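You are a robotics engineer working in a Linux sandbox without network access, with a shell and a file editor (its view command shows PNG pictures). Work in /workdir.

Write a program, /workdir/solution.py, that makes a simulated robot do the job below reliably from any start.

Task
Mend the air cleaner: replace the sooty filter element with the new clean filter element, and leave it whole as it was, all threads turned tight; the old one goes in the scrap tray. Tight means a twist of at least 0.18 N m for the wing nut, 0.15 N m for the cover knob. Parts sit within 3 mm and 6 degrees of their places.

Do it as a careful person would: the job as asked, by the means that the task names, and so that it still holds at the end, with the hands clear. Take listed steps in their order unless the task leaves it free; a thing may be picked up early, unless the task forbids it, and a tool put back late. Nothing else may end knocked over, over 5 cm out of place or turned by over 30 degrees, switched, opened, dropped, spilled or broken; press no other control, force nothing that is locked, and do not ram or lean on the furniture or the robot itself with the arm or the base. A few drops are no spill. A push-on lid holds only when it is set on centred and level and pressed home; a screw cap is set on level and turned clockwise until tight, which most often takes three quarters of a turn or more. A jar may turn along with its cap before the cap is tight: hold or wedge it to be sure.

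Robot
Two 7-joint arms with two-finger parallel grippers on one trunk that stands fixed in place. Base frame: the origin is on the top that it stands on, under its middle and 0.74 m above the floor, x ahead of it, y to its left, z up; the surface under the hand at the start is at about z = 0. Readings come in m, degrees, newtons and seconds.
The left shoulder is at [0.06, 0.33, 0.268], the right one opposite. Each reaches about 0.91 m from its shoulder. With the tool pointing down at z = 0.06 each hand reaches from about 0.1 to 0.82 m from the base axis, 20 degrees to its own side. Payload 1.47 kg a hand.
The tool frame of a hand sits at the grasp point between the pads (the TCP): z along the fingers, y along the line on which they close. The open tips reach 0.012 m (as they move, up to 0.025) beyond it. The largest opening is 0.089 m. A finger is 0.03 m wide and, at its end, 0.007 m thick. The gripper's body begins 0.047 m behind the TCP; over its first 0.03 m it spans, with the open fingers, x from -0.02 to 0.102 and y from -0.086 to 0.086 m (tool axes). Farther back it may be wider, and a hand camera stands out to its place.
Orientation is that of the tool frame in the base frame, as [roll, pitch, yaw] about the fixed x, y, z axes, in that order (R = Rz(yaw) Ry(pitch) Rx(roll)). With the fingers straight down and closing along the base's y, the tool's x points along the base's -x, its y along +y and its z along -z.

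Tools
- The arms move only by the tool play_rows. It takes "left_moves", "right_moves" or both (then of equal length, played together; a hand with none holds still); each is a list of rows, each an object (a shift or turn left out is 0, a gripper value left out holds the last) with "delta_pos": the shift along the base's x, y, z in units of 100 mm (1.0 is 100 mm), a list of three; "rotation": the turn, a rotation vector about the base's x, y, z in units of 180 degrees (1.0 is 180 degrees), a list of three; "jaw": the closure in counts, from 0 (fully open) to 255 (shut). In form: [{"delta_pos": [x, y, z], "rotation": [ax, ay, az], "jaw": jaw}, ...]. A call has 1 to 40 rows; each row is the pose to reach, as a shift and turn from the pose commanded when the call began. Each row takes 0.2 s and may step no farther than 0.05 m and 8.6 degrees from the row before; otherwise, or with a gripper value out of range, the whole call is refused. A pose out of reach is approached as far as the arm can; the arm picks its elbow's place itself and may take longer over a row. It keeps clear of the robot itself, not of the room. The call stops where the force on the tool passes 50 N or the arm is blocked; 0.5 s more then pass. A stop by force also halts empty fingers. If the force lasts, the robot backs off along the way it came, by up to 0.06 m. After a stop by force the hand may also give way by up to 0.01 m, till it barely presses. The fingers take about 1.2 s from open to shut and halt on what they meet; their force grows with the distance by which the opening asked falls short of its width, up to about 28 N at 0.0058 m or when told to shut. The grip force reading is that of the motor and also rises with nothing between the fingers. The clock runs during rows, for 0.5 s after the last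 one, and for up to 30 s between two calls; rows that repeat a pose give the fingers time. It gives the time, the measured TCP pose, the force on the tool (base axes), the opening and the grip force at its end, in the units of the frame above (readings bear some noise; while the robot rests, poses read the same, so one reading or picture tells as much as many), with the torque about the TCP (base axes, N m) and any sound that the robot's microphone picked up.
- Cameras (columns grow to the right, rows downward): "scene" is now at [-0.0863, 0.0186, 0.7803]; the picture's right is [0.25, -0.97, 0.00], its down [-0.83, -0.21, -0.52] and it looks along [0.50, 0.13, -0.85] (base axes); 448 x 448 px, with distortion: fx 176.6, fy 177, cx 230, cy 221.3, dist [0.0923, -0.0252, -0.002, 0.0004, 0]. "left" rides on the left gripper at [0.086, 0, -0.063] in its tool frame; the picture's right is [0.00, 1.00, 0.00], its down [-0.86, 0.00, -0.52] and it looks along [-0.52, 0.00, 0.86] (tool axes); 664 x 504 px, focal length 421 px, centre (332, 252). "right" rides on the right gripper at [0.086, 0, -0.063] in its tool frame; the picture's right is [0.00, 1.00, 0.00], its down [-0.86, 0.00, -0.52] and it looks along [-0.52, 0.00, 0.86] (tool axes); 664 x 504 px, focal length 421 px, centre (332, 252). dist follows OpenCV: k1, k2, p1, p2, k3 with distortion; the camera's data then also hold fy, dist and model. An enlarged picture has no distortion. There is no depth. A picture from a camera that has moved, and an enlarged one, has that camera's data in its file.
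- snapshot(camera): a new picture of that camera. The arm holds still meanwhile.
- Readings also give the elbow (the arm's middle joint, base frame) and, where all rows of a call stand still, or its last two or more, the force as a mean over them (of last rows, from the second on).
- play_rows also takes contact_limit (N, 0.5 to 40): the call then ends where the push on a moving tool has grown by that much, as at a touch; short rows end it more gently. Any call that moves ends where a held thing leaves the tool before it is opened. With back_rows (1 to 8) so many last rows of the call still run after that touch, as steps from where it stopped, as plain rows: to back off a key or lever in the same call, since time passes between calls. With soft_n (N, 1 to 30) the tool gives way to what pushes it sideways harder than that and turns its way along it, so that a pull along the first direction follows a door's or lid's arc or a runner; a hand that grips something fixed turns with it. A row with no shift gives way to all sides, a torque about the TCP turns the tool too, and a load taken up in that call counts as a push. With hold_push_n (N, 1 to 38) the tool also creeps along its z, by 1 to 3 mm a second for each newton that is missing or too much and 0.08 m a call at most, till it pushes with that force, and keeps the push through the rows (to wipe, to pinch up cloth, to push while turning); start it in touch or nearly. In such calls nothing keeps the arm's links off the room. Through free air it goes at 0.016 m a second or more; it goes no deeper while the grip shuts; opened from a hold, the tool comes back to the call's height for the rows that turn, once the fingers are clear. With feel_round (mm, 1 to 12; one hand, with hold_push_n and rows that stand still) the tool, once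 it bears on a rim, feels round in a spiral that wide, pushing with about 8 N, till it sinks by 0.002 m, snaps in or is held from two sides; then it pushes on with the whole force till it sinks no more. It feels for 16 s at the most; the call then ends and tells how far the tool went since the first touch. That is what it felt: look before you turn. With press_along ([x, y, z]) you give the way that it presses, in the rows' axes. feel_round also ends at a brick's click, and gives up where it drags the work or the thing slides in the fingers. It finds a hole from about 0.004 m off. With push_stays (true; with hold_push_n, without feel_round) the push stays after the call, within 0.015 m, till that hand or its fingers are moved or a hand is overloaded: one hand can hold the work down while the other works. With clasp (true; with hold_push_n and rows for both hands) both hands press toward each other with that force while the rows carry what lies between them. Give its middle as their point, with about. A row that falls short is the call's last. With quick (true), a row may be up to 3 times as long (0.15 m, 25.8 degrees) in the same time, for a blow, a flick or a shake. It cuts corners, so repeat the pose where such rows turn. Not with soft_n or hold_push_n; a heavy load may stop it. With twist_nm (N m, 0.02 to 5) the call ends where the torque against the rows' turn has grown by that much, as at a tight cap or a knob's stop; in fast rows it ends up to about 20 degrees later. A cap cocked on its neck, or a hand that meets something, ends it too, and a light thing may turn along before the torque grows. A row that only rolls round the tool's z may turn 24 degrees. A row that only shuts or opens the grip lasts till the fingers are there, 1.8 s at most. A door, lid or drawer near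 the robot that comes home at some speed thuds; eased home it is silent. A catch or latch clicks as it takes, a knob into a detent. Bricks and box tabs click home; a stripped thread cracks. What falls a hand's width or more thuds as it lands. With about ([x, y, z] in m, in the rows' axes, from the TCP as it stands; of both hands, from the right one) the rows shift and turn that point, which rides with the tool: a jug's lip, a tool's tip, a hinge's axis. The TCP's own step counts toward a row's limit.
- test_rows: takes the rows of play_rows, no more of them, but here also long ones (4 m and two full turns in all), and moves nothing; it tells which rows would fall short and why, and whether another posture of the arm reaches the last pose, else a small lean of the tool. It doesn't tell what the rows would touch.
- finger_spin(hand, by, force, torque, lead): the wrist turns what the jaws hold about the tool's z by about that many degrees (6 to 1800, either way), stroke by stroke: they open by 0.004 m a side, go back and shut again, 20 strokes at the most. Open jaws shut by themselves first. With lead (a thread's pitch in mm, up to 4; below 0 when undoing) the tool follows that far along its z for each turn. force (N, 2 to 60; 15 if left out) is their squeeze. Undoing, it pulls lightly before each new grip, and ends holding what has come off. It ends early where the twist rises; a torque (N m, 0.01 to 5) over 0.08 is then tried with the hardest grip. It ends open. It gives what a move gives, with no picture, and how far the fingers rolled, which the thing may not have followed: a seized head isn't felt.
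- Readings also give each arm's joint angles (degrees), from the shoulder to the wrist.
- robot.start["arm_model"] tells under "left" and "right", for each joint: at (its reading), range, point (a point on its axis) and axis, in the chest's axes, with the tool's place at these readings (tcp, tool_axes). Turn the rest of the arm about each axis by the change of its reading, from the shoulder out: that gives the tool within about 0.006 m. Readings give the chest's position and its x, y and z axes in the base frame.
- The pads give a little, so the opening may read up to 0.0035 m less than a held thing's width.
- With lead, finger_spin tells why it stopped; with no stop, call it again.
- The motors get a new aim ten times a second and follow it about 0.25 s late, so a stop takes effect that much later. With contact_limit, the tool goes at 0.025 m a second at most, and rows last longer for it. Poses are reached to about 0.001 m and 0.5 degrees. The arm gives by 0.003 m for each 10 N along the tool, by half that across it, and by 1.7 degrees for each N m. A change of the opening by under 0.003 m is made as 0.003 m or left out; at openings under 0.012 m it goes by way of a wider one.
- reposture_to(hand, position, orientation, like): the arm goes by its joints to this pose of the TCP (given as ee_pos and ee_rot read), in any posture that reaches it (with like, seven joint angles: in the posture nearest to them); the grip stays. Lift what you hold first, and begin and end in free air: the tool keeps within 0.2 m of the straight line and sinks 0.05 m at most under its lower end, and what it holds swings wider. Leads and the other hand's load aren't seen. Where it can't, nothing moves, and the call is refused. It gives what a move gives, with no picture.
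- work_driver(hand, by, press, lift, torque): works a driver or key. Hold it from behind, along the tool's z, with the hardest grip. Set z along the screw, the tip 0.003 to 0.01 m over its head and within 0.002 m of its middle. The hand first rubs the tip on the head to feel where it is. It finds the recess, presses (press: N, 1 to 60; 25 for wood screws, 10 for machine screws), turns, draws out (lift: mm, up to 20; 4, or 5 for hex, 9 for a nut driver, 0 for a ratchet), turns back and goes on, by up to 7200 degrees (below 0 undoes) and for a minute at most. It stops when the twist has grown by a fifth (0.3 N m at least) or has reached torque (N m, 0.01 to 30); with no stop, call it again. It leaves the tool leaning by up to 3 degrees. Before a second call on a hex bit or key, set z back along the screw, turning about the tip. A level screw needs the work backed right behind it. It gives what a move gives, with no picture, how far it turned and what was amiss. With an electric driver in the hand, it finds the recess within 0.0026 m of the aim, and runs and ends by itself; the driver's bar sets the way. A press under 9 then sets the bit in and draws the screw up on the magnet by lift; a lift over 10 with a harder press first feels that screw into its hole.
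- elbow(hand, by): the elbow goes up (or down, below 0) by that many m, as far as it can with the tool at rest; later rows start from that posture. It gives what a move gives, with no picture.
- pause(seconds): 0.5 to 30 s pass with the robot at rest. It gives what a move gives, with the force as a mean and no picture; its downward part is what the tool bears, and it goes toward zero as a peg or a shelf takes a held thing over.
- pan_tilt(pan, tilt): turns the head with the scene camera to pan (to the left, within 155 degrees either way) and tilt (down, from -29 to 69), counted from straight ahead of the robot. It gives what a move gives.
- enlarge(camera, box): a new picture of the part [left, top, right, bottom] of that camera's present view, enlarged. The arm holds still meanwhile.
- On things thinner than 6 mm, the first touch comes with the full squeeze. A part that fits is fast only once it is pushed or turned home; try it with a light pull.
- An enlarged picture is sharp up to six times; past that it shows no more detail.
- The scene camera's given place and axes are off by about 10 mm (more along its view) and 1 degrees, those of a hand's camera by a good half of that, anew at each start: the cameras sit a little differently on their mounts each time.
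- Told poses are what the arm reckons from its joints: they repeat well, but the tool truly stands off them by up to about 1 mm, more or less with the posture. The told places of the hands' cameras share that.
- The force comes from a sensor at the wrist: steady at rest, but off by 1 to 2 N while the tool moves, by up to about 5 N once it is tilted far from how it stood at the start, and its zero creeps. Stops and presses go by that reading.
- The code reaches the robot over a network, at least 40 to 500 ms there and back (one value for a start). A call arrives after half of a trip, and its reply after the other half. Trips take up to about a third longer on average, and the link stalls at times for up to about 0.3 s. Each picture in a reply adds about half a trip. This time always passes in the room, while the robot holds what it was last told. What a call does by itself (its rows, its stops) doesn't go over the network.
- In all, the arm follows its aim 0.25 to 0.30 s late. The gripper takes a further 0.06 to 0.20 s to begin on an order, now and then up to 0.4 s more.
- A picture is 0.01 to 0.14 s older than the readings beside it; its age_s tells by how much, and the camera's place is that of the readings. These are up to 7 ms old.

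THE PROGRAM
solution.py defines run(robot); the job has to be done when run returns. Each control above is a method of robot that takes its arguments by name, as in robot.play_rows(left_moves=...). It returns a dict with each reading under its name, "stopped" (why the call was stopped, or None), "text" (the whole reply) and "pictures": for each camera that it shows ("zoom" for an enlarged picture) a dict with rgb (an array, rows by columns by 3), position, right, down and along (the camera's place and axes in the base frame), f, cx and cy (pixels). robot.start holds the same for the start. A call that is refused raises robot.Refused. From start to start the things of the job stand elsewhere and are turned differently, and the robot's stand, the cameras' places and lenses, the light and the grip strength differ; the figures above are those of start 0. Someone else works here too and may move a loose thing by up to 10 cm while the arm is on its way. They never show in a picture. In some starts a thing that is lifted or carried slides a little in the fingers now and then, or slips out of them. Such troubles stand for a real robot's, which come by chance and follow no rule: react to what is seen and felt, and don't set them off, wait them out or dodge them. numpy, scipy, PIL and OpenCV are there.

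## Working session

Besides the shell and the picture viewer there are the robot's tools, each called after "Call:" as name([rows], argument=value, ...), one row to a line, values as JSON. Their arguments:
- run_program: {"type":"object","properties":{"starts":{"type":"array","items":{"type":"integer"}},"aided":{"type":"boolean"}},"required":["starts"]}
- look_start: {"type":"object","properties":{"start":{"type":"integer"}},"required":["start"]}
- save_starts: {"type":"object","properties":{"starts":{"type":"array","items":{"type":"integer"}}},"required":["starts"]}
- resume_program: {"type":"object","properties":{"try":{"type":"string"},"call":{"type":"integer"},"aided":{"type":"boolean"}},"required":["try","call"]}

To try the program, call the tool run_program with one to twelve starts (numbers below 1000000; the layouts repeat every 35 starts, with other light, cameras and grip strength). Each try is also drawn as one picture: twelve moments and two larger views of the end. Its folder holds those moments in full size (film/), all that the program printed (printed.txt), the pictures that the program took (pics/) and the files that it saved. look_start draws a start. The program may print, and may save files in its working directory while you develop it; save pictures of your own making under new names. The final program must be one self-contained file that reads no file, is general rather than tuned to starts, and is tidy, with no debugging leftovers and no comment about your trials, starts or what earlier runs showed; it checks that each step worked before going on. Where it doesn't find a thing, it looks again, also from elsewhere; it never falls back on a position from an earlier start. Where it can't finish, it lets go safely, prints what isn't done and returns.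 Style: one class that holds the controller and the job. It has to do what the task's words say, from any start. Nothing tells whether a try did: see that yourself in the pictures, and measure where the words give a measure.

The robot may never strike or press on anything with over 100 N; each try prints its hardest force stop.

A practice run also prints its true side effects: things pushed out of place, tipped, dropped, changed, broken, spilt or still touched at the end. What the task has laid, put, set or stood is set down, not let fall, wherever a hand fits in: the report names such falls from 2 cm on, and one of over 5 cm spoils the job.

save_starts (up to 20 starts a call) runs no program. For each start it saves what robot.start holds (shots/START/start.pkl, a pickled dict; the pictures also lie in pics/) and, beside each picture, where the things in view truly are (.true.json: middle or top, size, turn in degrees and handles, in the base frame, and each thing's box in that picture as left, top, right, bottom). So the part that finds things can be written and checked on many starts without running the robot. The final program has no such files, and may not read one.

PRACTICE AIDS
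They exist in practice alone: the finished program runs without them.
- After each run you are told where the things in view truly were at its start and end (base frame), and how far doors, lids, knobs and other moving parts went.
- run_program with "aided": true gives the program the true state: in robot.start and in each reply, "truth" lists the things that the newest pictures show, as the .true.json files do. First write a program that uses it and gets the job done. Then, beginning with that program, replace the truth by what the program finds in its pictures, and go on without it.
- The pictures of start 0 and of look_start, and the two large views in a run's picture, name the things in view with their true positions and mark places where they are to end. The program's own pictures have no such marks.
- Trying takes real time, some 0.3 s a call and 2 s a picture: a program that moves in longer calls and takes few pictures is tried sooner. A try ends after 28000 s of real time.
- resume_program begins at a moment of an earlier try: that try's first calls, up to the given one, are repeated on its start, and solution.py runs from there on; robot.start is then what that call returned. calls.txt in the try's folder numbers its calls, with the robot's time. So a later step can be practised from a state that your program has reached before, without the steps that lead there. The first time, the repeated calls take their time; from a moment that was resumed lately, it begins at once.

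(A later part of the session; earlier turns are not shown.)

```bash
cd /workdir; cat src/20_motion.py
```

```text
    # ------------------------------------------------------------------ geometry

    @staticmethod
    def wrap(angle, period=360.0):
        return (angle + period / 2) % period - period / 2

    @staticmethod
    def frame(x=0.0, y=0.0, z=0.0, yaw=0.0, pitch=0.0, roll=0.0):
        pose = np.eye(4)
        pose[:3, :3] = Rotation.from_euler("xyz", [roll, pitch, yaw], degrees=True).as_matrix()
        pose[:3, 3] = x, y, z
        return pose

    @staticmethod
    def numbers_of(pose):
        """The x, y, z, yaw, pitch and roll of a pose."""
        return np.append(pose[:3, 3], Rotation.from_matrix(pose[:3, :3]).as_euler("ZYX", degrees=True))

    @staticmethod
    def apply(pose, points):
        return np.asarray(points) @ pose[:3, :3].T + pose[:3, 3]

    @staticmethod
    def yaw_of(pose):
        return float(np.degrees(np.arctan2(pose[1, 0], pose[0, 0])))

    def tool_frame(self, station):
        return self.frame(*station) @ FLIP

    def station_at(self, tool):
        return self.numbers_of(tool @ FLIP)

    @staticmethod
    def plumb(x, y, z, yaw):
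        """The station of a hand that points straight down."""
        return np.array([x, y, z, yaw, 0, 0])

    @staticmethod
    def tilt_of(pose):
        return float(np.degrees(np.arccos(np.clip(pose[2, 2], -1, 1))))

    @staticmethod
    def tip_reach(width):
        """How far the finger tips reach beyond the grasp point at this opening."""
        return float(np.interp(width, [0.015, 0.03, 0.045, 0.06, 0.075, OPEN],
                               [0.0255, 0.0251, 0.0239, 0.0213, 0.0173, 0.0124]))

    # ------------------------------------------------------------------ model of the arms

    def build_arm(self, hand):
        model, start = self.robot.start["arm_model"][hand], self.robot.start
        chest = np.eye(4)
        chest[:3, :3], chest[:3, 3] = np.transpose(start["chest axes"]), start["chest position"]
        axes = np.array(model["axis"]) @ chest[:3, :3].T
        axes /= np.linalg.norm(axes, axis=1)[:, None]
        cross = np.cross(np.eye(3), axes[:, None])
        arm = self.arms[hand] = {
            "at": np.radians(model["at"]), "range": np.radians(model["range"]), "axes": axes,
            "points": self.apply(chest, model["point"]), "cross": cross, "cross2": cross @ cross,
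            "tcp": self.apply(chest, model["tcp"]),
            "tool": chest[:3, :3] @ np.transpose(model["tool_axes"])}
        arm["range"][5, 0] = 0.0
        turns, shifts = self.links(hand, np.radians([[0, 0, 0, 180, 0, 0, 0]]))
        balls = [(link, turns[0, link].T @ (arm["points"][1] + centre * [1, -SIDE[hand], 1]
                                            - shifts[0, link]), radius)
                 for link, first, last, radius, count in ARM_BALLS
                 for centre in np.linspace(first, last, count)]
        arm["link"], arm["centres"], arm["radii"] = (np.array(column) for column in zip(*balls))

    def links(self, hand, postures):
        """Turn and shift of every link, for a batch of postures."""
        arm = self.arms[hand]
        angles = (postures - arm["at"])[:, :, None, None]
        own = np.eye(3) + np.sin(angles) * arm["cross"] + (1 - np.cos(angles)) * arm["cross2"]
        steps = arm["points"][:, :, None] - own @ arm["points"][:, :, None]
        turns, shifts = np.empty((len(postures), 8, 3, 3)), np.zeros((len(postures), 8, 3))
        turns[:, 0] = np.eye(3)
        for joint in range(7):
            shifts[:, joint + 1] = shifts[:, joint] + (turns[:, joint] @ steps[:, joint])[..., 0]
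            turns[:, joint + 1] = turns[:, joint] @ own[:, joint]
        return turns, shifts

    def step_towards(self, hand, postures, stations):
        """The smallest joint motion towards each station, which is the one that the arm takes."""
        arm = self.arms[hand]
        turns, shifts = self.links(hand, postures)
        tcp = turns[:, 7] @ arm["tcp"] + shifts[:, 7]
        axes = (turns[:, :7] @ arm["axes"][:, :, None])[..., 0]
        points = (turns[:, :7] @ arm["points"][:, :, None])[..., 0] + shifts[:, :7]
        jacobian = np.concatenate([np.cross(axes, tcp[:, None] - points), axes], axis=2)
        wanted = Rotation.from_euler("ZYX", stations[:, 3:], degrees=True).as_matrix() * [1, -1, -1]
        twist = Rotation.from_matrix(wanted @ (turns[:, 7] @ arm["tool"]).transpose(0, 2, 1))
        error = np.concatenate([stations[:, :3] - tcp, twist.as_rotvec()], axis=1)
        gram = jacobian.transpose(0, 2, 1) @ jacobian + 1e-5 * np.eye(6)
        step = (jacobian @ np.linalg.solve(gram, error[:, :, None]))[..., 0]
        step /= np.maximum(1, np.abs(step).max(axis=1) / 0.7)[:, None]
        return postures + step, np.linalg.norm(error[:, :3], axis=1)

    def postures_at(self, hand, stations, count):
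        """Random postures at each station, and the station that each is for."""
        index = np.repeat(np.arange(len(stations)), count)
        goals = stations[index]
        spread = np.radians([0, 40, 75, 25, 30, 25, 120])
        postures = WORKING[0] + spread * self.random.normal(size=(len(goals), 7))
        away = goals[:, :2] - self.arms[hand]["points"][1, :2]
        postures[:, 0] = np.arctan2(away[:, 1], away[:, 0]) * self.arms[hand]["axes"][0, 2]
        postures[:, 0] -= postures[:, 2]
        for _ in range(14):
            postures, error = self.step_towards(hand, postures, goals)
        postures = self.wrap(postures - WORKING[0], 2 * np.pi) + WORKING[0]
        low, high = self.arms[hand]["range"].T
        good = (error < 5e-4) & np.all((postures > low) & (postures < high), axis=1)
        good &= (np.abs(postures[:, 4]) < 1.8) & (postures[:, 3] > 0.4)
        return postures[good], index[good]

    def hand_balls(self, width, load=None):
        """The hand at this opening, with what it holds, as balls in the tool frame."""
        reach, balls = self.tip_reach(width), list(HAND_BALLS)
        for side in (1, -1):
            balls += [(0, side * (0.044 + width / 3), -0.062, 0.017),
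                      (0, side * (width / 2 + 0.007), reach - 0.042, 0.016),
                      (0.009, side * (width / 2 + 0.003), reach - 0.007, 0.007),
                      (-0.009, side * (width / 2 + 0.003), reach - 0.007, 0.007)]
        if load:
            name, pose = load
            length, breadth, height = PARTS[name]["size"]
            radius = min(breadth, height + 0.01) / 2
            spread = [np.linspace(radius - half, half - radius, 3 if half > 1.5 * radius else 1)
                      for half in (length / 2, breadth / 2)]
            balls += [(*self.apply(pose, (x, y, min(radius, height / 2))), 0.9 * radius)
                      for x, y in itertools.product(*spread)]
        return np.array(balls)

    def balls(self, hand, postures, tool_balls):
        arm = self.arms[hand]
        turns, shifts = self.links(hand, postures)
        link = np.concatenate([arm["link"], np.full(len(tool_balls), 7)])
        local = np.concatenate([arm["centres"], tool_balls[:, :3] @ arm["tool"].T + arm["tcp"]])
        centres = np.concatenate([local[link == k] @ turns[:, k].transpose(0, 2, 1)
                                  + shifts[:, k, None] for k in range(8)], axis=1)
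        return centres, np.concatenate([arm["radii"], tool_balls[:, 3]]), link

    def balls_now(self, hand, posture=None):
        posture = self.posture(hand) if posture is None else posture
        centres, radii, link = self.balls(hand, posture[None], self.hand_balls(self.width(hand)))
        return centres[0], radii, link

    # ------------------------------------------------------------------ clearance

    def room(self, ignore=(), held=()):
        """The mast and all known things as rounded boxes: pose, half sizes, rounding."""
        boxes = [(self.frame(*centre, pitch=lean), half, rounding)
                 for centre, half, rounding, lean in MAST]
        mounted = self.mounted() if "cleaner" in set(self.things) - set(ignore) else []
        for name, pose in (*self.things.items(), *mounted, *held):
            if name not in ignore:
                boxes += [(pose @ self.frame(*centre, roll=lean), half, rounding)
                          for centre, half, rounding, lean in self.boxes_of(name)]
        return boxes

    @staticmethod
    def boxes_of(name):
        if "boxes" in PARTS[name]:
            return PARTS[name]["boxes"]
        length, breadth, height = PARTS[name]["size"]
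        return [((0, 0, height / 2), (length / 2, breadth / 2, height / 2), 0.0, 0)]

    @staticmethod
    def box_distance(points, box):
        pose, half, rounding = box
        local = (points - pose[:3, 3].astype(points.dtype)) @ pose[:3, :3].astype(points.dtype)
        outside = np.maximum(np.abs(local) - np.asarray(half, points.dtype), 0)
        return np.sqrt(np.einsum("...i,...i->...", outside, outside)) - rounding

    @staticmethod
    def ball_gaps(centres, radii, others, other_radii):
        squares = (np.einsum("...i,...i->...", centres, centres)[..., None]
                   + np.einsum("...i,...i->...", others, others)[..., None, :]
                   - 2 * centres @ np.swapaxes(others, -1, -2))
        gaps = np.sqrt(np.maximum(squares, 0)) - (radii[:, None] + other_radii).astype(np.float32)
        return gaps.reshape(len(centres), -1).min(axis=1)

    def clearance(self, hand, postures, tool_balls, ignore=(), other_posture=None):
        """The least gap to the room and the robot in each posture; joint limits count as gaps."""
        centres, radii, link = self.balls(hand, postures, tool_balls)
        centres = centres.astype(np.float32)
        low, high = self.arms[hand]["range"].T
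        gaps = np.minimum(postures - low, high - postures) * [0.1, 0.1, 0.1, 0.2, 0.1, 0.1, 0.1]
        gap = gaps.min(axis=1) - 0.002
        moving, far, near = link >= 2, link >= 5, link <= 3
        flat = np.ascontiguousarray(centres[:, moving])
        for box in self.room(ignore):
            gap = np.minimum(gap, (self.box_distance(flat, box) - radii[moving]).min(axis=1))
        body = np.arange(len(link)) < len(self.arms[hand]["link"]) + len(HAND_BALLS)
        lowest = centres[..., 2] - radii - np.interp(link, [4, 5, 7], [0.08, 0.05, 0.01])
        gap = np.minimum(gap, lowest[:, moving & body].min(axis=1))
        gap = np.minimum(gap, self.ball_gaps(centres[:, far], radii[far],
                                             centres[:, near], radii[near]))
        others, other_radii, _ = self.balls_now(self.other(hand), other_posture)
        return np.minimum(gap, self.ball_gaps(flat, radii[moving], others.astype(np.float32),
                                              other_radii))

    @staticmethod
    def judge(gaps, leaving):
        """The least gap and the cost of each track. An arm may leave a place that is too narrow."""
        if leaving:
            fading = np.maximum(0, 1 - np.arange(len(gaps)) / 6)[:, None]
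            gaps = gaps + fading * np.maximum(0, 3 * SCANT - gaps[0])
        crowding = np.maximum(0, 1 - gaps / AMPLE) ** 2
        return gaps.min(axis=0), 10 * (crowding.mean(axis=0) + crowding.max(axis=0))

    def rehearse(self, hand, postures, paths, tool_balls, ignore=(), other_posture=None,
                 leaving=False):
        """Follow a batch of paths in thought: the last postures, least gaps and costs."""
        track, jerk = [postures], [np.zeros(len(postures))]
        for begin, end in zip(paths.transpose(1, 0, 2), paths.transpose(1, 0, 2)[1:]):
            count = int(np.ceil(np.abs((end - begin) / [0.035, 0.035, 0.04, 20, 9, 9]).max() - 1e-6))
            for share in np.arange(1, count + 1) / max(count, 1):
                for _ in range(2):
                    postures, error = self.step_towards(hand, postures,
                                                        begin + share * (end - begin))
                swing = np.abs(postures - track[-1])[:, :6].max(axis=1)
                jerk.append(np.maximum(swing / 0.55, error / 0.015))
                track.append(postures)
        gaps = self.clearance(hand, np.concatenate(track), tool_balls, ignore, other_posture)
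        gaps = np.minimum(gaps.reshape(len(track), -1), 0.05 * (1 - np.array(jerk)))
        return postures, *self.judge(gaps, leaving)

    # ------------------------------------------------------------------ commands

    def call(self, control, **arguments):
        reply = getattr(self.robot, control)(**arguments)
        if "time" in reply:
            self.state.update(reply)
        return reply

    @staticmethod
    def other(hand):
        return "left" if hand == "right" else "right"

    def posture(self, hand):
        return np.radians(self.state[hand + "_joint angles"])

    def width(self, hand):
        return self.state[hand + "_width"]

    def force(self, hand):
        return np.array(self.state[hand + "_wrist_force"])

    def tool(self, hand):
        roll, pitch, yaw = self.state[hand + "_ee_rot"]
        return self.frame(*self.state[hand + "_ee_pos"], yaw, pitch, roll)

    def station(self, hand):
        """The station that the hand was last sent to."""
        return self.station_at(self.aim[hand])

    def rows(self, hand, steps):
        """A row for each step, which is a station or an opening of the jaws, and the last pose."""
        origin = pose = self.aim[hand]
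        rows, last = [], np.zeros(3)
        for step in steps:
            pose = pose if np.isscalar(step) else self.tool_frame(step)
            turn = Rotation.from_matrix(pose[:3, :3] @ origin[:3, :3].T).as_rotvec() / np.pi
            if np.linalg.norm(turn - last) > 1:
                turn *= 1 - 2 / np.linalg.norm(turn)
            last = turn
            rows.append({"delta_pos": (10 * (pose[:3, 3] - origin[:3, 3])).round(6).tolist(),
                         "rotation": turn.round(6).tolist()})
            if np.isscalar(step):
                rows[-1]["jaw"] = int(np.clip(round(255 * (1 - step / OPEN)), 0, 255))
        return {hand + "_moves": rows}, pose

    def play(self, hand, steps, **options):
        """Go through some steps; tell whether all of them were reached."""
        for first in range(0, len(steps), 40):
            rows, pose = self.rows(hand, steps[first:first + 40])
            reply = self.call("play_rows", **rows, **options)
            if reply["stopped"] or "out of reach" in reply["text"]:
                self.aim[hand] = self.tool(hand)
                return False
            self.aim[hand] = pose
        return True

    def first_fault(self, hand, path):
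        """The first leg of a path that the robot says it can't follow, or None."""
        legs = [self.line(begin, end, 0.3, 45) for begin, end in zip(path, path[1:])]
        rows, _ = self.rows(hand, [step for leg in legs for step in leg][:40])
        try:
            fault = re.search(r"fall short: row (\d+)", self.call("test_rows", **rows)["text"])
        except self.robot.Refused:
            return None
        return fault and int(np.searchsorted(np.cumsum([len(leg) for leg in legs]), int(fault[1])))

    @staticmethod
    def line(begin, end, step=0.04, turn=8.0):
        span = np.subtract(end, begin)
        angle = np.hypot(abs(span[3]) + abs(span[5]), span[4])
        count = int(np.ceil(max(np.linalg.norm(span[:3]) / step, angle / turn, 1)))
        return [begin + span * k / count for k in range(1, count + 1)]

    def move(self, hand, station, step=0.04, **options):
        """Go straight to a station, turning the short way round."""
        here, goal = self.station(hand), np.array(station, float)
        goal[3] = here[3] + self.wrap(goal[3] - here[3])
        return self.play(hand, self.line(here, goal, step), **options)

    def move_to_height(self, hand, z, **options):
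        goal = self.station(hand)
        goal[2] = z
        return self.move(hand, goal, **options)

    def set_jaws(self, hand, width):
        self.play(hand, [width])
        return self.width(hand)

    def reposture(self, hand, station, posture):
        x, y, z, yaw, lean, roll = map(float, station)
        try:
            reply = self.call("reposture_to", hand=hand, position=[x, y, z],
                              orientation=[self.wrap(roll + 180), lean, self.wrap(yaw)],
                              like=np.degrees(posture).tolist())
        except self.robot.Refused:
            return False
        self.aim[hand] = self.tool(hand) if reply["stopped"] else self.tool_frame(station)
        return not reply["stopped"]

    # ------------------------------------------------------------------ planning

    def best_postures(self, hand, options, tool_balls, ignore=(), height=0.0, prices=0.0,
                      liking=WORKING, other_posture=None):
        """Postures from which the options can be done, best first: option, posture and cost."""
        tops = options[:, 0].copy()
        tops[:, 2] = np.maximum(tops[:, 2], height)
        postures, index = self.postures_at(hand, tops, max(24, 240 // len(options)))
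        if not len(index):
            return []
        paths = np.concatenate([tops[:, None], options], axis=1)[index]
        _, gaps, costs = self.rehearse(hand, postures, paths, tool_balls, ignore, other_posture)
        costs += np.abs(postures - liking[0]) @ liking[1] + (np.zeros(len(options)) + prices)[index]
        return [(index[k], postures[k], costs[k]) for k in np.argsort(costs) if gaps[k] > SCANT]

    def best_route(self, hand, options, prices, tool_balls, ignore, detours):
        """The best way by rows to one of the options: cost, gap, option and path, whose fifth
        station is the option's first. Each is tried straight, and then come random detours."""
        here = self.station(hand)
        tries = np.arange(4 * len(options) + detours)
        index, goals = tries % len(options), options[tries % len(options)]
        turns = self.wrap(goals[:, 0, 3] - here[3])
        turns -= np.copysign(360, turns) * (tries // len(options) % 2) * (np.abs(turns) > 60)
        goals[..., 3] += (here[3] + turns - goals[:, 0, 3])[:, None]
        paths = np.linspace(here, goals[:, 0], 3, axis=1)[:, [0, 0, 1, 2, 2]]
        paths[:, 1:4, 2] = paths[..., 2].max(axis=1, keepdims=True)
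        paths[:, 1:4, 2] += 0.06 * (tries // len(options) // 2 % 2)[:, None]
        scale = self.random.uniform(size=(detours, 1, 1)) * [0.12, 0.12, 0.08, 50, 0, 0]
        paths[len(paths) - detours:, 1:4] += scale * self.random.normal(size=(detours, 3, 6))
        paths[:, 1:4, 2] = np.maximum(paths[:, 1:4, 2], paths[:, [0, 4], 2].min(axis=1)[:, None])
        postures = np.tile(self.posture(hand), (len(paths), 1))
        postures, gaps, costs = self.rehearse(hand, postures, paths, tool_balls, leaving=True)
        _, end_gaps, end_costs = self.rehearse(hand, postures, goals, tool_balls, ignore)
        legs = np.diff(paths, axis=1)
        costs += np.maximum(np.linalg.norm(legs[..., :3], axis=2) / 0.2,
                            np.abs(legs[..., 3]) / 40).sum(axis=1) / 2
        costs += end_costs + prices[index] + 0.5 * np.abs(postures[:, [2, 4]]).sum(axis=1)
        gaps = np.minimum(gaps, end_gaps)
        best = np.argmin(costs + 1e3 * (gaps < SCANT))
        return costs[best], gaps[best], index[best], np.vstack([paths[best], goals[best, 1:]])

    def follow(self, hand, path):
        """Go along a route, coming to rest only at its first and last corner."""
        for legs in (path[:2], path[1:4], path[3:5]):
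            steps = [step for begin, end in zip(legs, legs[1:]) for step in self.line(begin, end)]
            if np.ptp(legs, axis=0).max() > 1e-3 and not self.play(hand, steps):
                return False
        return True

    def go_by_rows(self, hand, options, tool_balls):
        _, gap, _, path = self.best_route(hand, options, np.zeros(len(options)), tool_balls, (), 100)
        return gap > SCANT and self.follow(hand, path)

    def change_posture(self, hand, choices, options, tool_balls, height):
        """Go by the joints, above everything on the table, to one of the chosen postures."""
        here = self.station(hand)
        if here[2] < height - 0.01:
            tops = np.array([[self.plumb(here[0] + x, here[1] + y, height, here[3])]
                             for x, y in itertools.product((0, 0.09, -0.09), repeat=2)])
            if not self.go_by_rows(hand, tops, tool_balls):
                return False
        choices = choices[:80]
        start, goals = self.posture(hand), np.array([posture for _, posture, _ in choices])
        sweeps = np.linspace(start, goals, 25)
        gaps = self.clearance(hand, sweeps.reshape(-1, 7), tool_balls).reshape(sweeps.shape[:2])
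        gaps, costs = self.judge(gaps, True)
        costs += [cost for _, _, cost in choices] + 0.5 * np.abs(goals - start).sum(axis=1)
        costs += 3 * (np.abs(goals[:, 1]) < 0.14)
        for k in [k for k in np.argsort(costs) if gaps[k] > SCANT][:4]:
            goal = options[choices[k][0], 0].copy()
            goal[2] = max(goal[2], height)
            if self.reposture(hand, goal, goals[k]):
                return True
        return False

    def approach(self, hand, options, width=None, ignore=(), prices=0.0):
        """Take the hand to the first station of one of the options, each a short path that it has
        to be able to follow from there. Returns the option's number, or None."""
        options = np.array(options, float)
        prices, load = np.zeros(len(options)) + prices, self.loads[hand]
        tool_balls = self.hand_balls(self.width(hand) if width is None else width, load)
        height = SAFE_Z + (max(0.0, load[1][2, 3] - 0.025) if load else 0.0)
        changes, blocked = 0, False
        for _ in range(7):
            for detours in (0, 300):
                cost, gap, k, path = self.best_route(hand, options, prices, tool_balls, ignore, detours)
                poor = blocked or gap < 0.6 * AMPLE or prices[k] > prices.min() + 6
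                if not poor:
                    break
            if changes < 3 and (gap < SCANT or blocked or poor and not changes):
                choices = self.best_postures(hand, options, tool_balls, ignore, height, prices)
                if choices and (gap < SCANT or choices[0][2] + 7 * (not blocked) < cost):
                    changes, blocked = changes + 1, False
                    if not self.change_posture(hand, choices, options, tool_balls, height):
                        self.swing_to(hand, self.mirrored(hand, STANDBY))
                    continue
            if gap < SCANT:
                return None
            fault = self.first_fault(hand, path) if gap < AMPLE else None
            if fault is None and self.follow(hand, path):
                return k
            if load and not self.holds(hand):
                return None
            blocked = True
            prices[k] += 8 if fault is not None and fault > 3 else 2
        return None

    def swing_to(self, hand, stations, liking=WORKING):
        """Take a hand to one of some high stations, in a roomy posture."""
        options = np.array(stations, float)[:, None]
        tool_balls = self.hand_balls(self.width(hand), self.loads[hand])
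        choices = self.best_postures(hand, options, tool_balls, liking=liking)
        if choices and self.change_posture(hand, choices, options, tool_balls, SAFE_Z):
            return True
        if not self.go_by_rows(hand, options, tool_balls):
            return False
        if choices:
            self.change_posture(hand, choices, options, tool_balls, SAFE_Z)
        return True
```

```bash
cd /workdir; cat src/30_vision.py src/35_edges.py
```

```text
    # ------------------------------------------------------------------ pictures

    def look(self, hand):
        """Let the arm settle and take a picture with the hand's camera."""
        self.call("pause", seconds=0.5)
        self.aim[hand] = self.tool(hand)
        return self.view_of(hand, self.call("snapshot", camera=hand)["pictures"][hand])

    def view_of(self, hand, picture):
        """A hand's picture with what is needed to interpret it."""
        told, tool, width = np.eye(4), self.tool(hand), self.width(hand)
        told[:3] = np.transpose([picture[key] for key in ("right", "down", "along", "position")])
        lens = self.lenses.setdefault(hand, self.apply(np.linalg.inv(tool), told[:3, 3]))
        told[:3, 3] = self.apply(tool, lens)
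        focal = picture["f"], picture.get("fy", picture["f"])
        view = {"hand": hand, "told": told, "tool": tool, "focal": np.array(focal, float),
                "middle": np.array([picture["cx"], picture["cy"]]) - 0.5,
                "dist": picture.get("dist"),
                "rgb": cv2.GaussianBlur(picture["rgb"].astype(np.float32), (0, 0), 0.8),
                "balls": [], "fingers": [], "held": []}
        for arm in SIDE:
            centres, radii, link = self.balls_now(arm)
            shown = link < (7 if arm == hand else 8)
            view["balls"] += list(zip(centres[shown], radii[shown]))
        reach = self.tip_reach(width)
        for side in (1, -1):
            view["fingers"] += [
                (tool @ self.frame(0, side * (width / 2 + 0.005), reach - 0.03), (0.0155, 0.005, 0.03)),
                (tool @ self.frame(0, side * (width / 2 + 0.022), reach - 0.062), (0.012, 0.02, 0.03))]
        if self.loads[hand]:
            view["held"].append((self.loads[hand][0], tool @ self.loads[hand][1]))
        height, breadth = view["rgb"].shape[:2]
        pixels = np.stack(np.meshgrid(np.arange(1.5, breadth, 4), np.arange(1.5, height, 4)), -1)
        flat = (pixels - view["middle"]) / view["focal"]
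        if view["dist"] is not None:
            flat = cv2.undistortPoints(flat.reshape(-1, 1, 2), np.eye(3),
                                       np.array(view["dist"], float)).reshape(flat.shape)
        rays = np.concatenate([flat, np.ones_like(flat[..., :1])], axis=-1)
        view["rays"] = rays / np.linalg.norm(rays, axis=-1, keepdims=True)
        view["colours"] = self.colour_maps(view)
        return view

    def eye(self, view):
        return view["told"] @ self.mounts.get(view["hand"], np.eye(4))

    def project(self, view, points, eye=None):
        eye = self.eye(view) if eye is None else eye
        local = (points - eye[:3, 3]) @ eye[:3, :3]
        flat = np.clip(local[..., :2] / np.maximum(local[..., 2:], 1e-3), -2.5, 2.5)
        if view["dist"] is not None:
            k1, k2, p1, p2, k3 = view["dist"]
            x, y = flat[..., 0], flat[..., 1]
            square = x * x + y * y
            bent = np.minimum(square, (view["rays"][0, 0, 2] ** -2 - 1) * 1.1)
            gain = 1 + bent * (k1 + bent * (k2 + bent * k3))
            flat = np.stack([x * gain + 2 * p1 * x * y + p2 * (square + 2 * x * x),
                             y * gain + 2 * p2 * x * y + p1 * (square + 2 * y * y)], axis=-1)
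        return (flat * view["focal"] + view["middle"]).astype(np.float32)

    def free_range(self, view, ignore=()):
        """How far each ray of a view runs before the robot or a known thing stops it."""
        eye = self.eye(view)
        slack = 0.001 if view["hand"] in self.mounts else 0.008
        rays = view["rays"] @ eye[:3, :3].T
        depth = np.full(rays.shape[:2], 9.0)
        for centre, radius in view["balls"]:
            along = rays @ (centre - eye[:3, 3])
            miss = np.sum((centre - eye[:3, 3]) ** 2) - along ** 2
            hit = (miss < (radius + slack) ** 2) & (along > 0)
            depth[hit] = np.minimum(depth[hit], along[hit] - radius)
        boxes = [(pose, np.add(half, rounding))
                 for pose, half, rounding in self.room(ignore, view["held"])]
        for pose, half in boxes + view["fingers"]:
            origin = (eye[:3, 3] - pose[:3, 3]) @ pose[:3, :3]
            slopes = 1 / (rays @ pose[:3, :3] + 1e-12)
            span = np.add(half, slack) * np.abs(slopes)
            enter, leave = (-origin * slopes - span).max(-1), (-origin * slopes + span).min(-1)
            hit = (enter < leave) & (leave > 0)
            depth[hit] = np.minimum(depth[hit], enter[hit])
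        return depth.astype(np.float32)

    def in_sight(self, view, depth, points, pixels):
        column, row = np.moveaxis(pixels // 4, -1, 0).astype(int)
        inside = (row >= 1) & (row < len(depth) - 1) & (column >= 1) & (column < len(depth[0]) - 1)
        distance = np.linalg.norm(points - self.eye(view)[:3, 3], axis=-1)
        return inside & (depth[row * inside, column * inside] > distance - 0.004)

    @staticmethod
    def ramp(values, zero, one):
        return np.clip((values - zero) / (one - zero), 0, 1)

    def colour_maps(self, view):
        """How much each pixel looks like each material, judged against the table's wood."""
        logs = np.log(view["rgb"] + 10)
        eye = self.eye(view)
        rays = view["rays"] @ eye[:3, :3].T
        ground = eye[:3, 3] + rays * eye[2, 3] / np.maximum(-rays[..., 2:], 1e-3)
        sample = logs[1::4, 1::4][:rays.shape[0], :rays.shape[1]]
        warm, cool = sample[..., 0] - sample[..., 1], sample[..., 2] - sample[..., 1]
        wooden = (np.abs(warm - 0.18) < 0.16) & (np.abs(cool + 0.42) < 0.16)
        wooden &= (sample[..., 1] > 4.2) & (np.abs(ground[..., 1]) < 0.6)
        wooden &= np.abs(ground[..., 0] - 0.2) < 0.35
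        if wooden.sum() > 300:
            self.wood[view["hand"]] = np.median(sample[wooden], axis=0)
        logs -= self.wood.get(view["hand"], np.log([200, 165, 112])).astype(np.float32)
        light, warm, cool = logs.mean(axis=2), logs[..., 0] - logs[..., 1], logs[..., 2] - logs[..., 1]
        ramp, bluish = self.ramp, cool - 0.2 * np.maximum(light, -0.6)
        red, green = ramp(warm, 0.3, 0.45), ramp(-warm - 0.5 * cool, 0.08, 0.16) * ramp(warm, -0.15, -0.22)
        wood = ramp(np.abs(bluish), 0.15, 0.09) * ramp(np.abs(warm), 0.14, 0.08) * ramp(light, -0.8, -0.6)
        yellow = ramp(bluish, -0.25, -0.45) * (1 - red) * (1 - green)
        dark = np.maximum(ramp(light, -0.55, -0.8) * (1 - red) * (1 - green), yellow)
        pale = ramp(bluish - warm, 0.22, 0.34) * ramp(light, -1.0, -0.7) * (1 - green)
        printed = cv2.morphologyEx(pale, cv2.MORPH_CLOSE, np.ones((41, 41), np.uint8))
        return {"wood": wood, "around": wood, "red": red, "green": green, "base": green,
                "steel": 1 - wood, "dark": dark, "yellow": yellow, "pale": pale, "paper": printed * (1 - wood)}

    # ------------------------------------------------------------------ finding things by colour

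    @staticmethod
    def oval(half_length, half_breadth, squareness, count):
        """Evenly spaced points on a rounded rectangle."""
        angles = np.linspace(0, 2 * np.pi, 721)
        points = np.stack([np.cos(angles), np.sin(angles)], axis=1)
        points /= np.sum(np.abs(points) ** squareness, axis=1, keepdims=True) ** (1 / squareness)
        points *= half_length, half_breadth
        run = np.append(0, np.cumsum(np.linalg.norm(np.diff(points, axis=0), axis=1)))
        marks = (np.arange(count) + 0.5) * run[-1] / count
        return np.stack([np.interp(marks, run, column) for column in points.T], axis=1)

    def layer(self, views, depths, colour, xs, ys, z, hopeful=False):
        """A level slice through the scene: how far the views agree on a colour at each point."""
        points = np.stack([*np.meshgrid(xs, ys), np.full((len(ys), len(xs)), z)], axis=-1)
        total, count, best = (np.zeros(points.shape[:2], np.float32) for _ in range(3))
        for view, depth in zip(views, depths):
            pixels = self.project(view, points)
            seen = self.in_sight(view, depth, points, pixels)
            value = cv2.remap(view["colours"][colour], pixels, None, cv2.INTER_LINEAR) * seen
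            total, count, best = total + value, count + seen, np.maximum(best, value)
        if hopeful:
            return np.where(count > 0, best, np.float32(0.45))
        return (total + 0.1) / (count + 0.25)

    def search(self, name, views, area=WORK_AREA, z=0.0, facing=None):
        """The pose in an area at which a standing thing matches the colours best, and its score."""
        cell = float(np.clip(PARTS[name]["size"][0] / 22, 0.003, 0.008))
        pad = int((PARTS[name]["size"][0] * 0.62 + 0.04) / cell)
        xs, ys = (np.arange(area[k] - pad * cell, area[k + 2] + pad * cell, cell) for k in (0, 1))
        depths = [self.free_range(view, (name,)) for view in views]
        rings = []
        for colour, height, length, breadth, squareness, *shift in PARTS[name]["colours"]:
            hopeful = colour in ("around", "base")
            rings.append((colour == "around", self.oval(length, breadth, squareness, 24) + (0, sum(shift)),
                          self.layer(views, depths, colour, xs, ys, z + height, hopeful)))
        rows, columns = len(ys) - 2 * pad, len(xs) - 2 * pad
        best = (0.0, np.eye(4))
        for yaw in np.arange(0, PARTS[name]["period"], 4 if facing is not None else 6):
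            turn, sums, counts = self.frame(yaw=yaw)[:2, :2], np.zeros((2, rows, columns), np.float32), [0, 0]
            for outside, ring, layer in rings:
                for column, row in np.round(ring @ turn.T / cell).astype(int) + pad:
                    sums[int(outside)] += layer[row:row + rows, column:column + columns]
                counts[int(outside)] += len(ring)
            scores = (sums[0] / counts[0]) ** 2 * (0.4 + 0.6 * sums[1] / counts[1])
            if facing is not None:
                x, y = np.meshgrid(facing[0, 3] - xs[pad:-pad], facing[1, 3] - ys[pad:-pad])
                scores *= -(x * turn[0, 1] + y * turn[1, 1]) > 0.6 * np.hypot(x, y) + 0.02
                scores *= np.hypot(x, y) < 0.42
            row, column = np.unravel_index(scores.argmax(), scores.shape)
            if scores[row, column] > best[0]:
                best = float(scores[row, column]), self.frame(xs[column + pad], ys[row + pad], z, yaw)
        return best[1], best[0]

    # ------------------------------------------------------------------ measuring by edges

    def shape(self, name):
        """A part's edges as pairs of close points, its solids as stacks of slices, and points all
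        over its surface."""
        if name not in self.shapes:
            edges, solids, cloud = [], [], []
            for solid in PARTS[name]["solids"]:
                pose, rings = self.frame(*solid.get("at", ())), np.array(solid["rings"])
                hole = solid.get("hole")
                outlines = [*rings, *((z, *hole) for z in {rings[0, 0], rings[-1, 0]} if hole)]
                for z, length, breadth, squareness in () if "ragged" in solid else outlines:
                    count = int(np.clip(12 * round((length + breadth) * 120), 24, 96))
                    ring = self.oval(length, breadth, squareness, 8 * count)
                    ring *= 1 + solid.get("lobes", 0) * np.cos(6 * np.arctan2(ring[:, 1:], ring[:, :1]))
                    ring = self.apply(pose, np.insert(ring, 2, z, axis=1))
                    edges.append(ring.reshape(count, 8, 3)[:, 3:5])
                levels = np.linspace(rings[0, 0], rings[-1, 0], 1 + int(np.ceil(np.ptp(rings[:, 0]) / 0.004)))
                slices = [np.interp(levels, rings[:, 0], column) for column in rings.T]
                solids.append((pose, *slices, hole))
                cloud += [self.apply(pose, np.insert(self.oval(*oval, 40), 2, z, axis=1))
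                          for z, *oval in (*zip(*slices), *outlines[len(rings):])]
            self.shapes[name] = np.concatenate(edges), solids, np.concatenate(cloud)
        return self.shapes[name]

    def hidden(self, points, origin, scene):
        """Which points the parts of a scene hide from an eye at the origin."""
        hidden = np.zeros(len(points), bool)
        for name, pose in scene:
            for own, levels, length, breadth, squareness, hole in self.shape(name)[1]:
                back = np.linalg.inv(pose @ own)
                local = self.apply(back, points)
                ray = self.apply(back, origin) - local
                share = (levels - local[:, 2:]) / (ray[:, 2:] + 1e-12)
                x, y = (np.abs(local[:, k, None] + share * ray[:, k, None]) for k in (0, 1))
                inside = (share > 0.002) & (share < 1) & (x < length) & (y < breadth)
                inside &= ((x / (length - 2e-4)) ** squareness
                           + (y / (breadth - 2e-4)) ** squareness < 1)
                if hole:
                    inside &= (x / (hole[0] + 2e-4)) ** hole[2] + (y / (hole[1] + 2e-4)) ** hole[2] > 1
                hidden |= inside.any(axis=1)
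        return hidden

    def shown_edges(self, view, depth, group, pose, around, most=1000):
        """The edges of a group of parts that a view shows, in the group's frame, and their normals
        in the picture."""
        edges = np.concatenate([self.apply(own, self.shape(name)[0]) for name, own in group])
        edges = edges[::1 + len(edges) // (2 * most)]
        points = self.apply(pose, edges)
        pixels = self.project(view, points)
        shown = self.in_sight(view, depth, points[:, 0], pixels[:, 0])
        scene = [(name, pose @ own) for name, own in group] + list(around)
        shown[shown] = ~self.hidden(points[shown, 0], self.eye(view)[:3, 3], scene)
        along = pixels[shown, 1] - pixels[shown, 0]
        along /= np.linalg.norm(along, axis=1, keepdims=True) + 1e-9
        return edges[shown].mean(axis=1), along[:, ::-1] * [1, -1]

    @staticmethod
    def slopes(view):
        """How the colour changes along x and along y, as a share of the brightness."""
        if "slopes" not in view:
            scale = 1 / (8 * (view["rgb"].mean(axis=2, keepdims=True) + 40))
            view["slopes"] = [cv2.Sobel(view["rgb"], -1, dx, 1 - dx) for dx in (1, 0)], 8 * scale[..., 0]
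        return view["slopes"]

    def grain(self, view, blur):
        """The direction of the edges near each pixel, as a vector at the double angle."""
        if ("grain", blur) not in view:
            (across, down), scale = self.slopes(view)
            xx, yy, xy = (cv2.GaussianBlur((a * b).sum(axis=2) * scale ** 2, (0, 0), blur)
                          for a, b in ((across, across), (down, down), (across, down)))
            view["grain", blur] = np.stack([xx - yy, 2 * xy], -1) / (xx + yy + 0.06)[..., None]
        return view["grain", blur]

    def agreement(self, view, pixels, normals, blur):
        """How well the picture's edges run along the expected ones, summed over the last axis."""
        double = np.stack([normals[:, 0] ** 2 - normals[:, 1] ** 2, 2 * normals.prod(axis=1)], 1)
        found = cv2.remap(self.grain(view, blur), pixels, None, cv2.INTER_LINEAR)
        return found.reshape(len(pixels), -1) @ double.ravel()

    def edge_offsets(self, view, pixels, normals, reach):
        """How far along each normal the nearest clear edge lies; NaN where there is none."""
        steps = np.arange(-reach - 0.5, reach + 1, 0.5)
        line = (pixels[:, None] + steps[:, None] * normals[:, None]).astype(np.float32)
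        (across, down), scale = self.slopes(view)
        across, down, scale = (cv2.remap(image, line, None, cv2.INTER_CUBIC)
                               for image in (across, down, scale))
        cos, sin = normals[:, 0, None, None], normals[:, 1, None, None]
        slope = np.linalg.norm(across * cos + down * sin, axis=2)
        skew = np.linalg.norm(down * cos - across * sin, axis=2)
        before, middle, after = slope[:, :-2], slope[:, 1:-1], slope[:, 2:]
        strength = (slope * scale * (slope > 1.6 * skew))[:, 1:-1] * (middle >= before) * (middle > after)
        merit = np.sqrt(strength) * (strength > 0.15) * np.exp(-(steps[1:-1] / reach) ** 2)
        rows, best = np.arange(len(pixels)), merit.argmax(axis=1)
        before, middle, after = before[rows, best], middle[rows, best], after[rows, best]
        offsets = steps[1:-1][best] + 0.25 * (after - before) / (2 * middle - before - after + 1e-9)
        return np.where(merit[rows, best] > 0, offsets, np.nan)

    def align(self, views, depths, group, pose, around, reach):
        """The best match on a grid of shifts along x, y and z and turns about z and y."""
        pixel = min(np.linalg.norm(self.eye(view)[:3, 3] - pose[:3, 3]) / view["focal"][0]
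                    for view in views)
        turn = np.degrees(2 * pixel / PARTS[group[0][0]]["size"][0])
        reach, best = np.array(reach[:5], float), (-1.0, pose)
        for blur in (2.5, 1.2):
            steps = 1.3 * blur * np.array([pixel, pixel, 1.7 * pixel, 1.3 * turn, 2 * turn])
            counts = np.minimum(np.ceil(reach / steps), 16).astype(int)
            marks = [np.linspace(-far, far, 2 * count + 1) for far, count in zip(reach, counts)]
            shifts = np.array(list(itertools.product(*marks[:3]))) @ pose[:3, :3].T
            pose, best = best[1], (-1.0, best[1])
            for yaw, pitch in itertools.product(*marks[3:]):
                turned = pose @ self.frame(yaw=yaw, pitch=pitch)
                total, count = np.zeros(len(shifts)), 10
                for view, depth in zip(views, depths):
                    points, normals = self.shown_edges(view, depth, group, turned, around, 120)
                    if len(points):
                        pixels = self.project(view, self.apply(turned, points) + shifts[:, None])
                        total += self.agreement(view, pixels, normals, blur)
                        count += len(points)
                if total.max() / count > best[0]:
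                    best = total.max() / count, self.frame(*shifts[total.argmax()]) @ turned
            reach = reach / np.maximum(counts, 1)
        return best[1]

    def refine(self, views, depths, group, pose, around, spread, start):
        """Least squares on the edges: the pose, and the share of its edges that were found."""
        basis = np.diag(spread)[spread > 0]
        numbers = self.numbers_of(np.linalg.inv(pose) @ start)[spread > 0] / spread[spread > 0]
        for reach in (4, 3, 2, 2):
            poses = [pose @ self.frame(*(numbers + step) @ basis)
                     for step in (0, *0.02 * np.eye(len(basis)))]
            rows, offsets = [np.zeros((0, len(basis)))], [np.zeros(0)]
            for view, depth in zip(views, depths):
                points, normals = self.shown_edges(view, depth, group, poses[0], around)
                if len(points):
                    pixels = self.project(view, np.array([self.apply(p, points) for p in poses]))
                    offsets.append(self.edge_offsets(view, pixels[0], normals, reach))
                    rows.append(np.sum((pixels[1:] - pixels[0]) * normals, axis=2).T / 0.02)
            rows, offsets = np.concatenate(rows), np.concatenate(offsets)
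            found = np.isfinite(offsets)
            rows, offsets, step = rows[found], offsets[found], np.zeros(len(basis))
            for _ in range(4):
                errors = offsets - rows @ step
                weighted = rows.T * np.maximum(0, 1 - (errors / reach) ** 2) ** 2 / 4
                step = np.linalg.solve(weighted @ rows + np.eye(len(basis)),
                                       weighted @ offsets - numbers)
            numbers += step
        return pose @ self.frame(*numbers @ basis), np.sum(np.abs(errors) < 1) / (len(found) + 10)

    def measure(self, views, group, pose, reach, around=(), ignore=()):
        """Fit a rigid group of parts to the edges in some views. reach tells how far the given
        pose may be off along x, y and z and about z, y and x. Returns the pose and its merit."""
        ignore = [*ignore, *(name for name, _ in (*group, *around))]
        depths = [self.free_range(view, ignore) for view in views]
        start = self.align(views, depths, group, pose, around, reach)
        return self.refine(views, depths, group, pose, around, np.array(reach) / 2, start)
```

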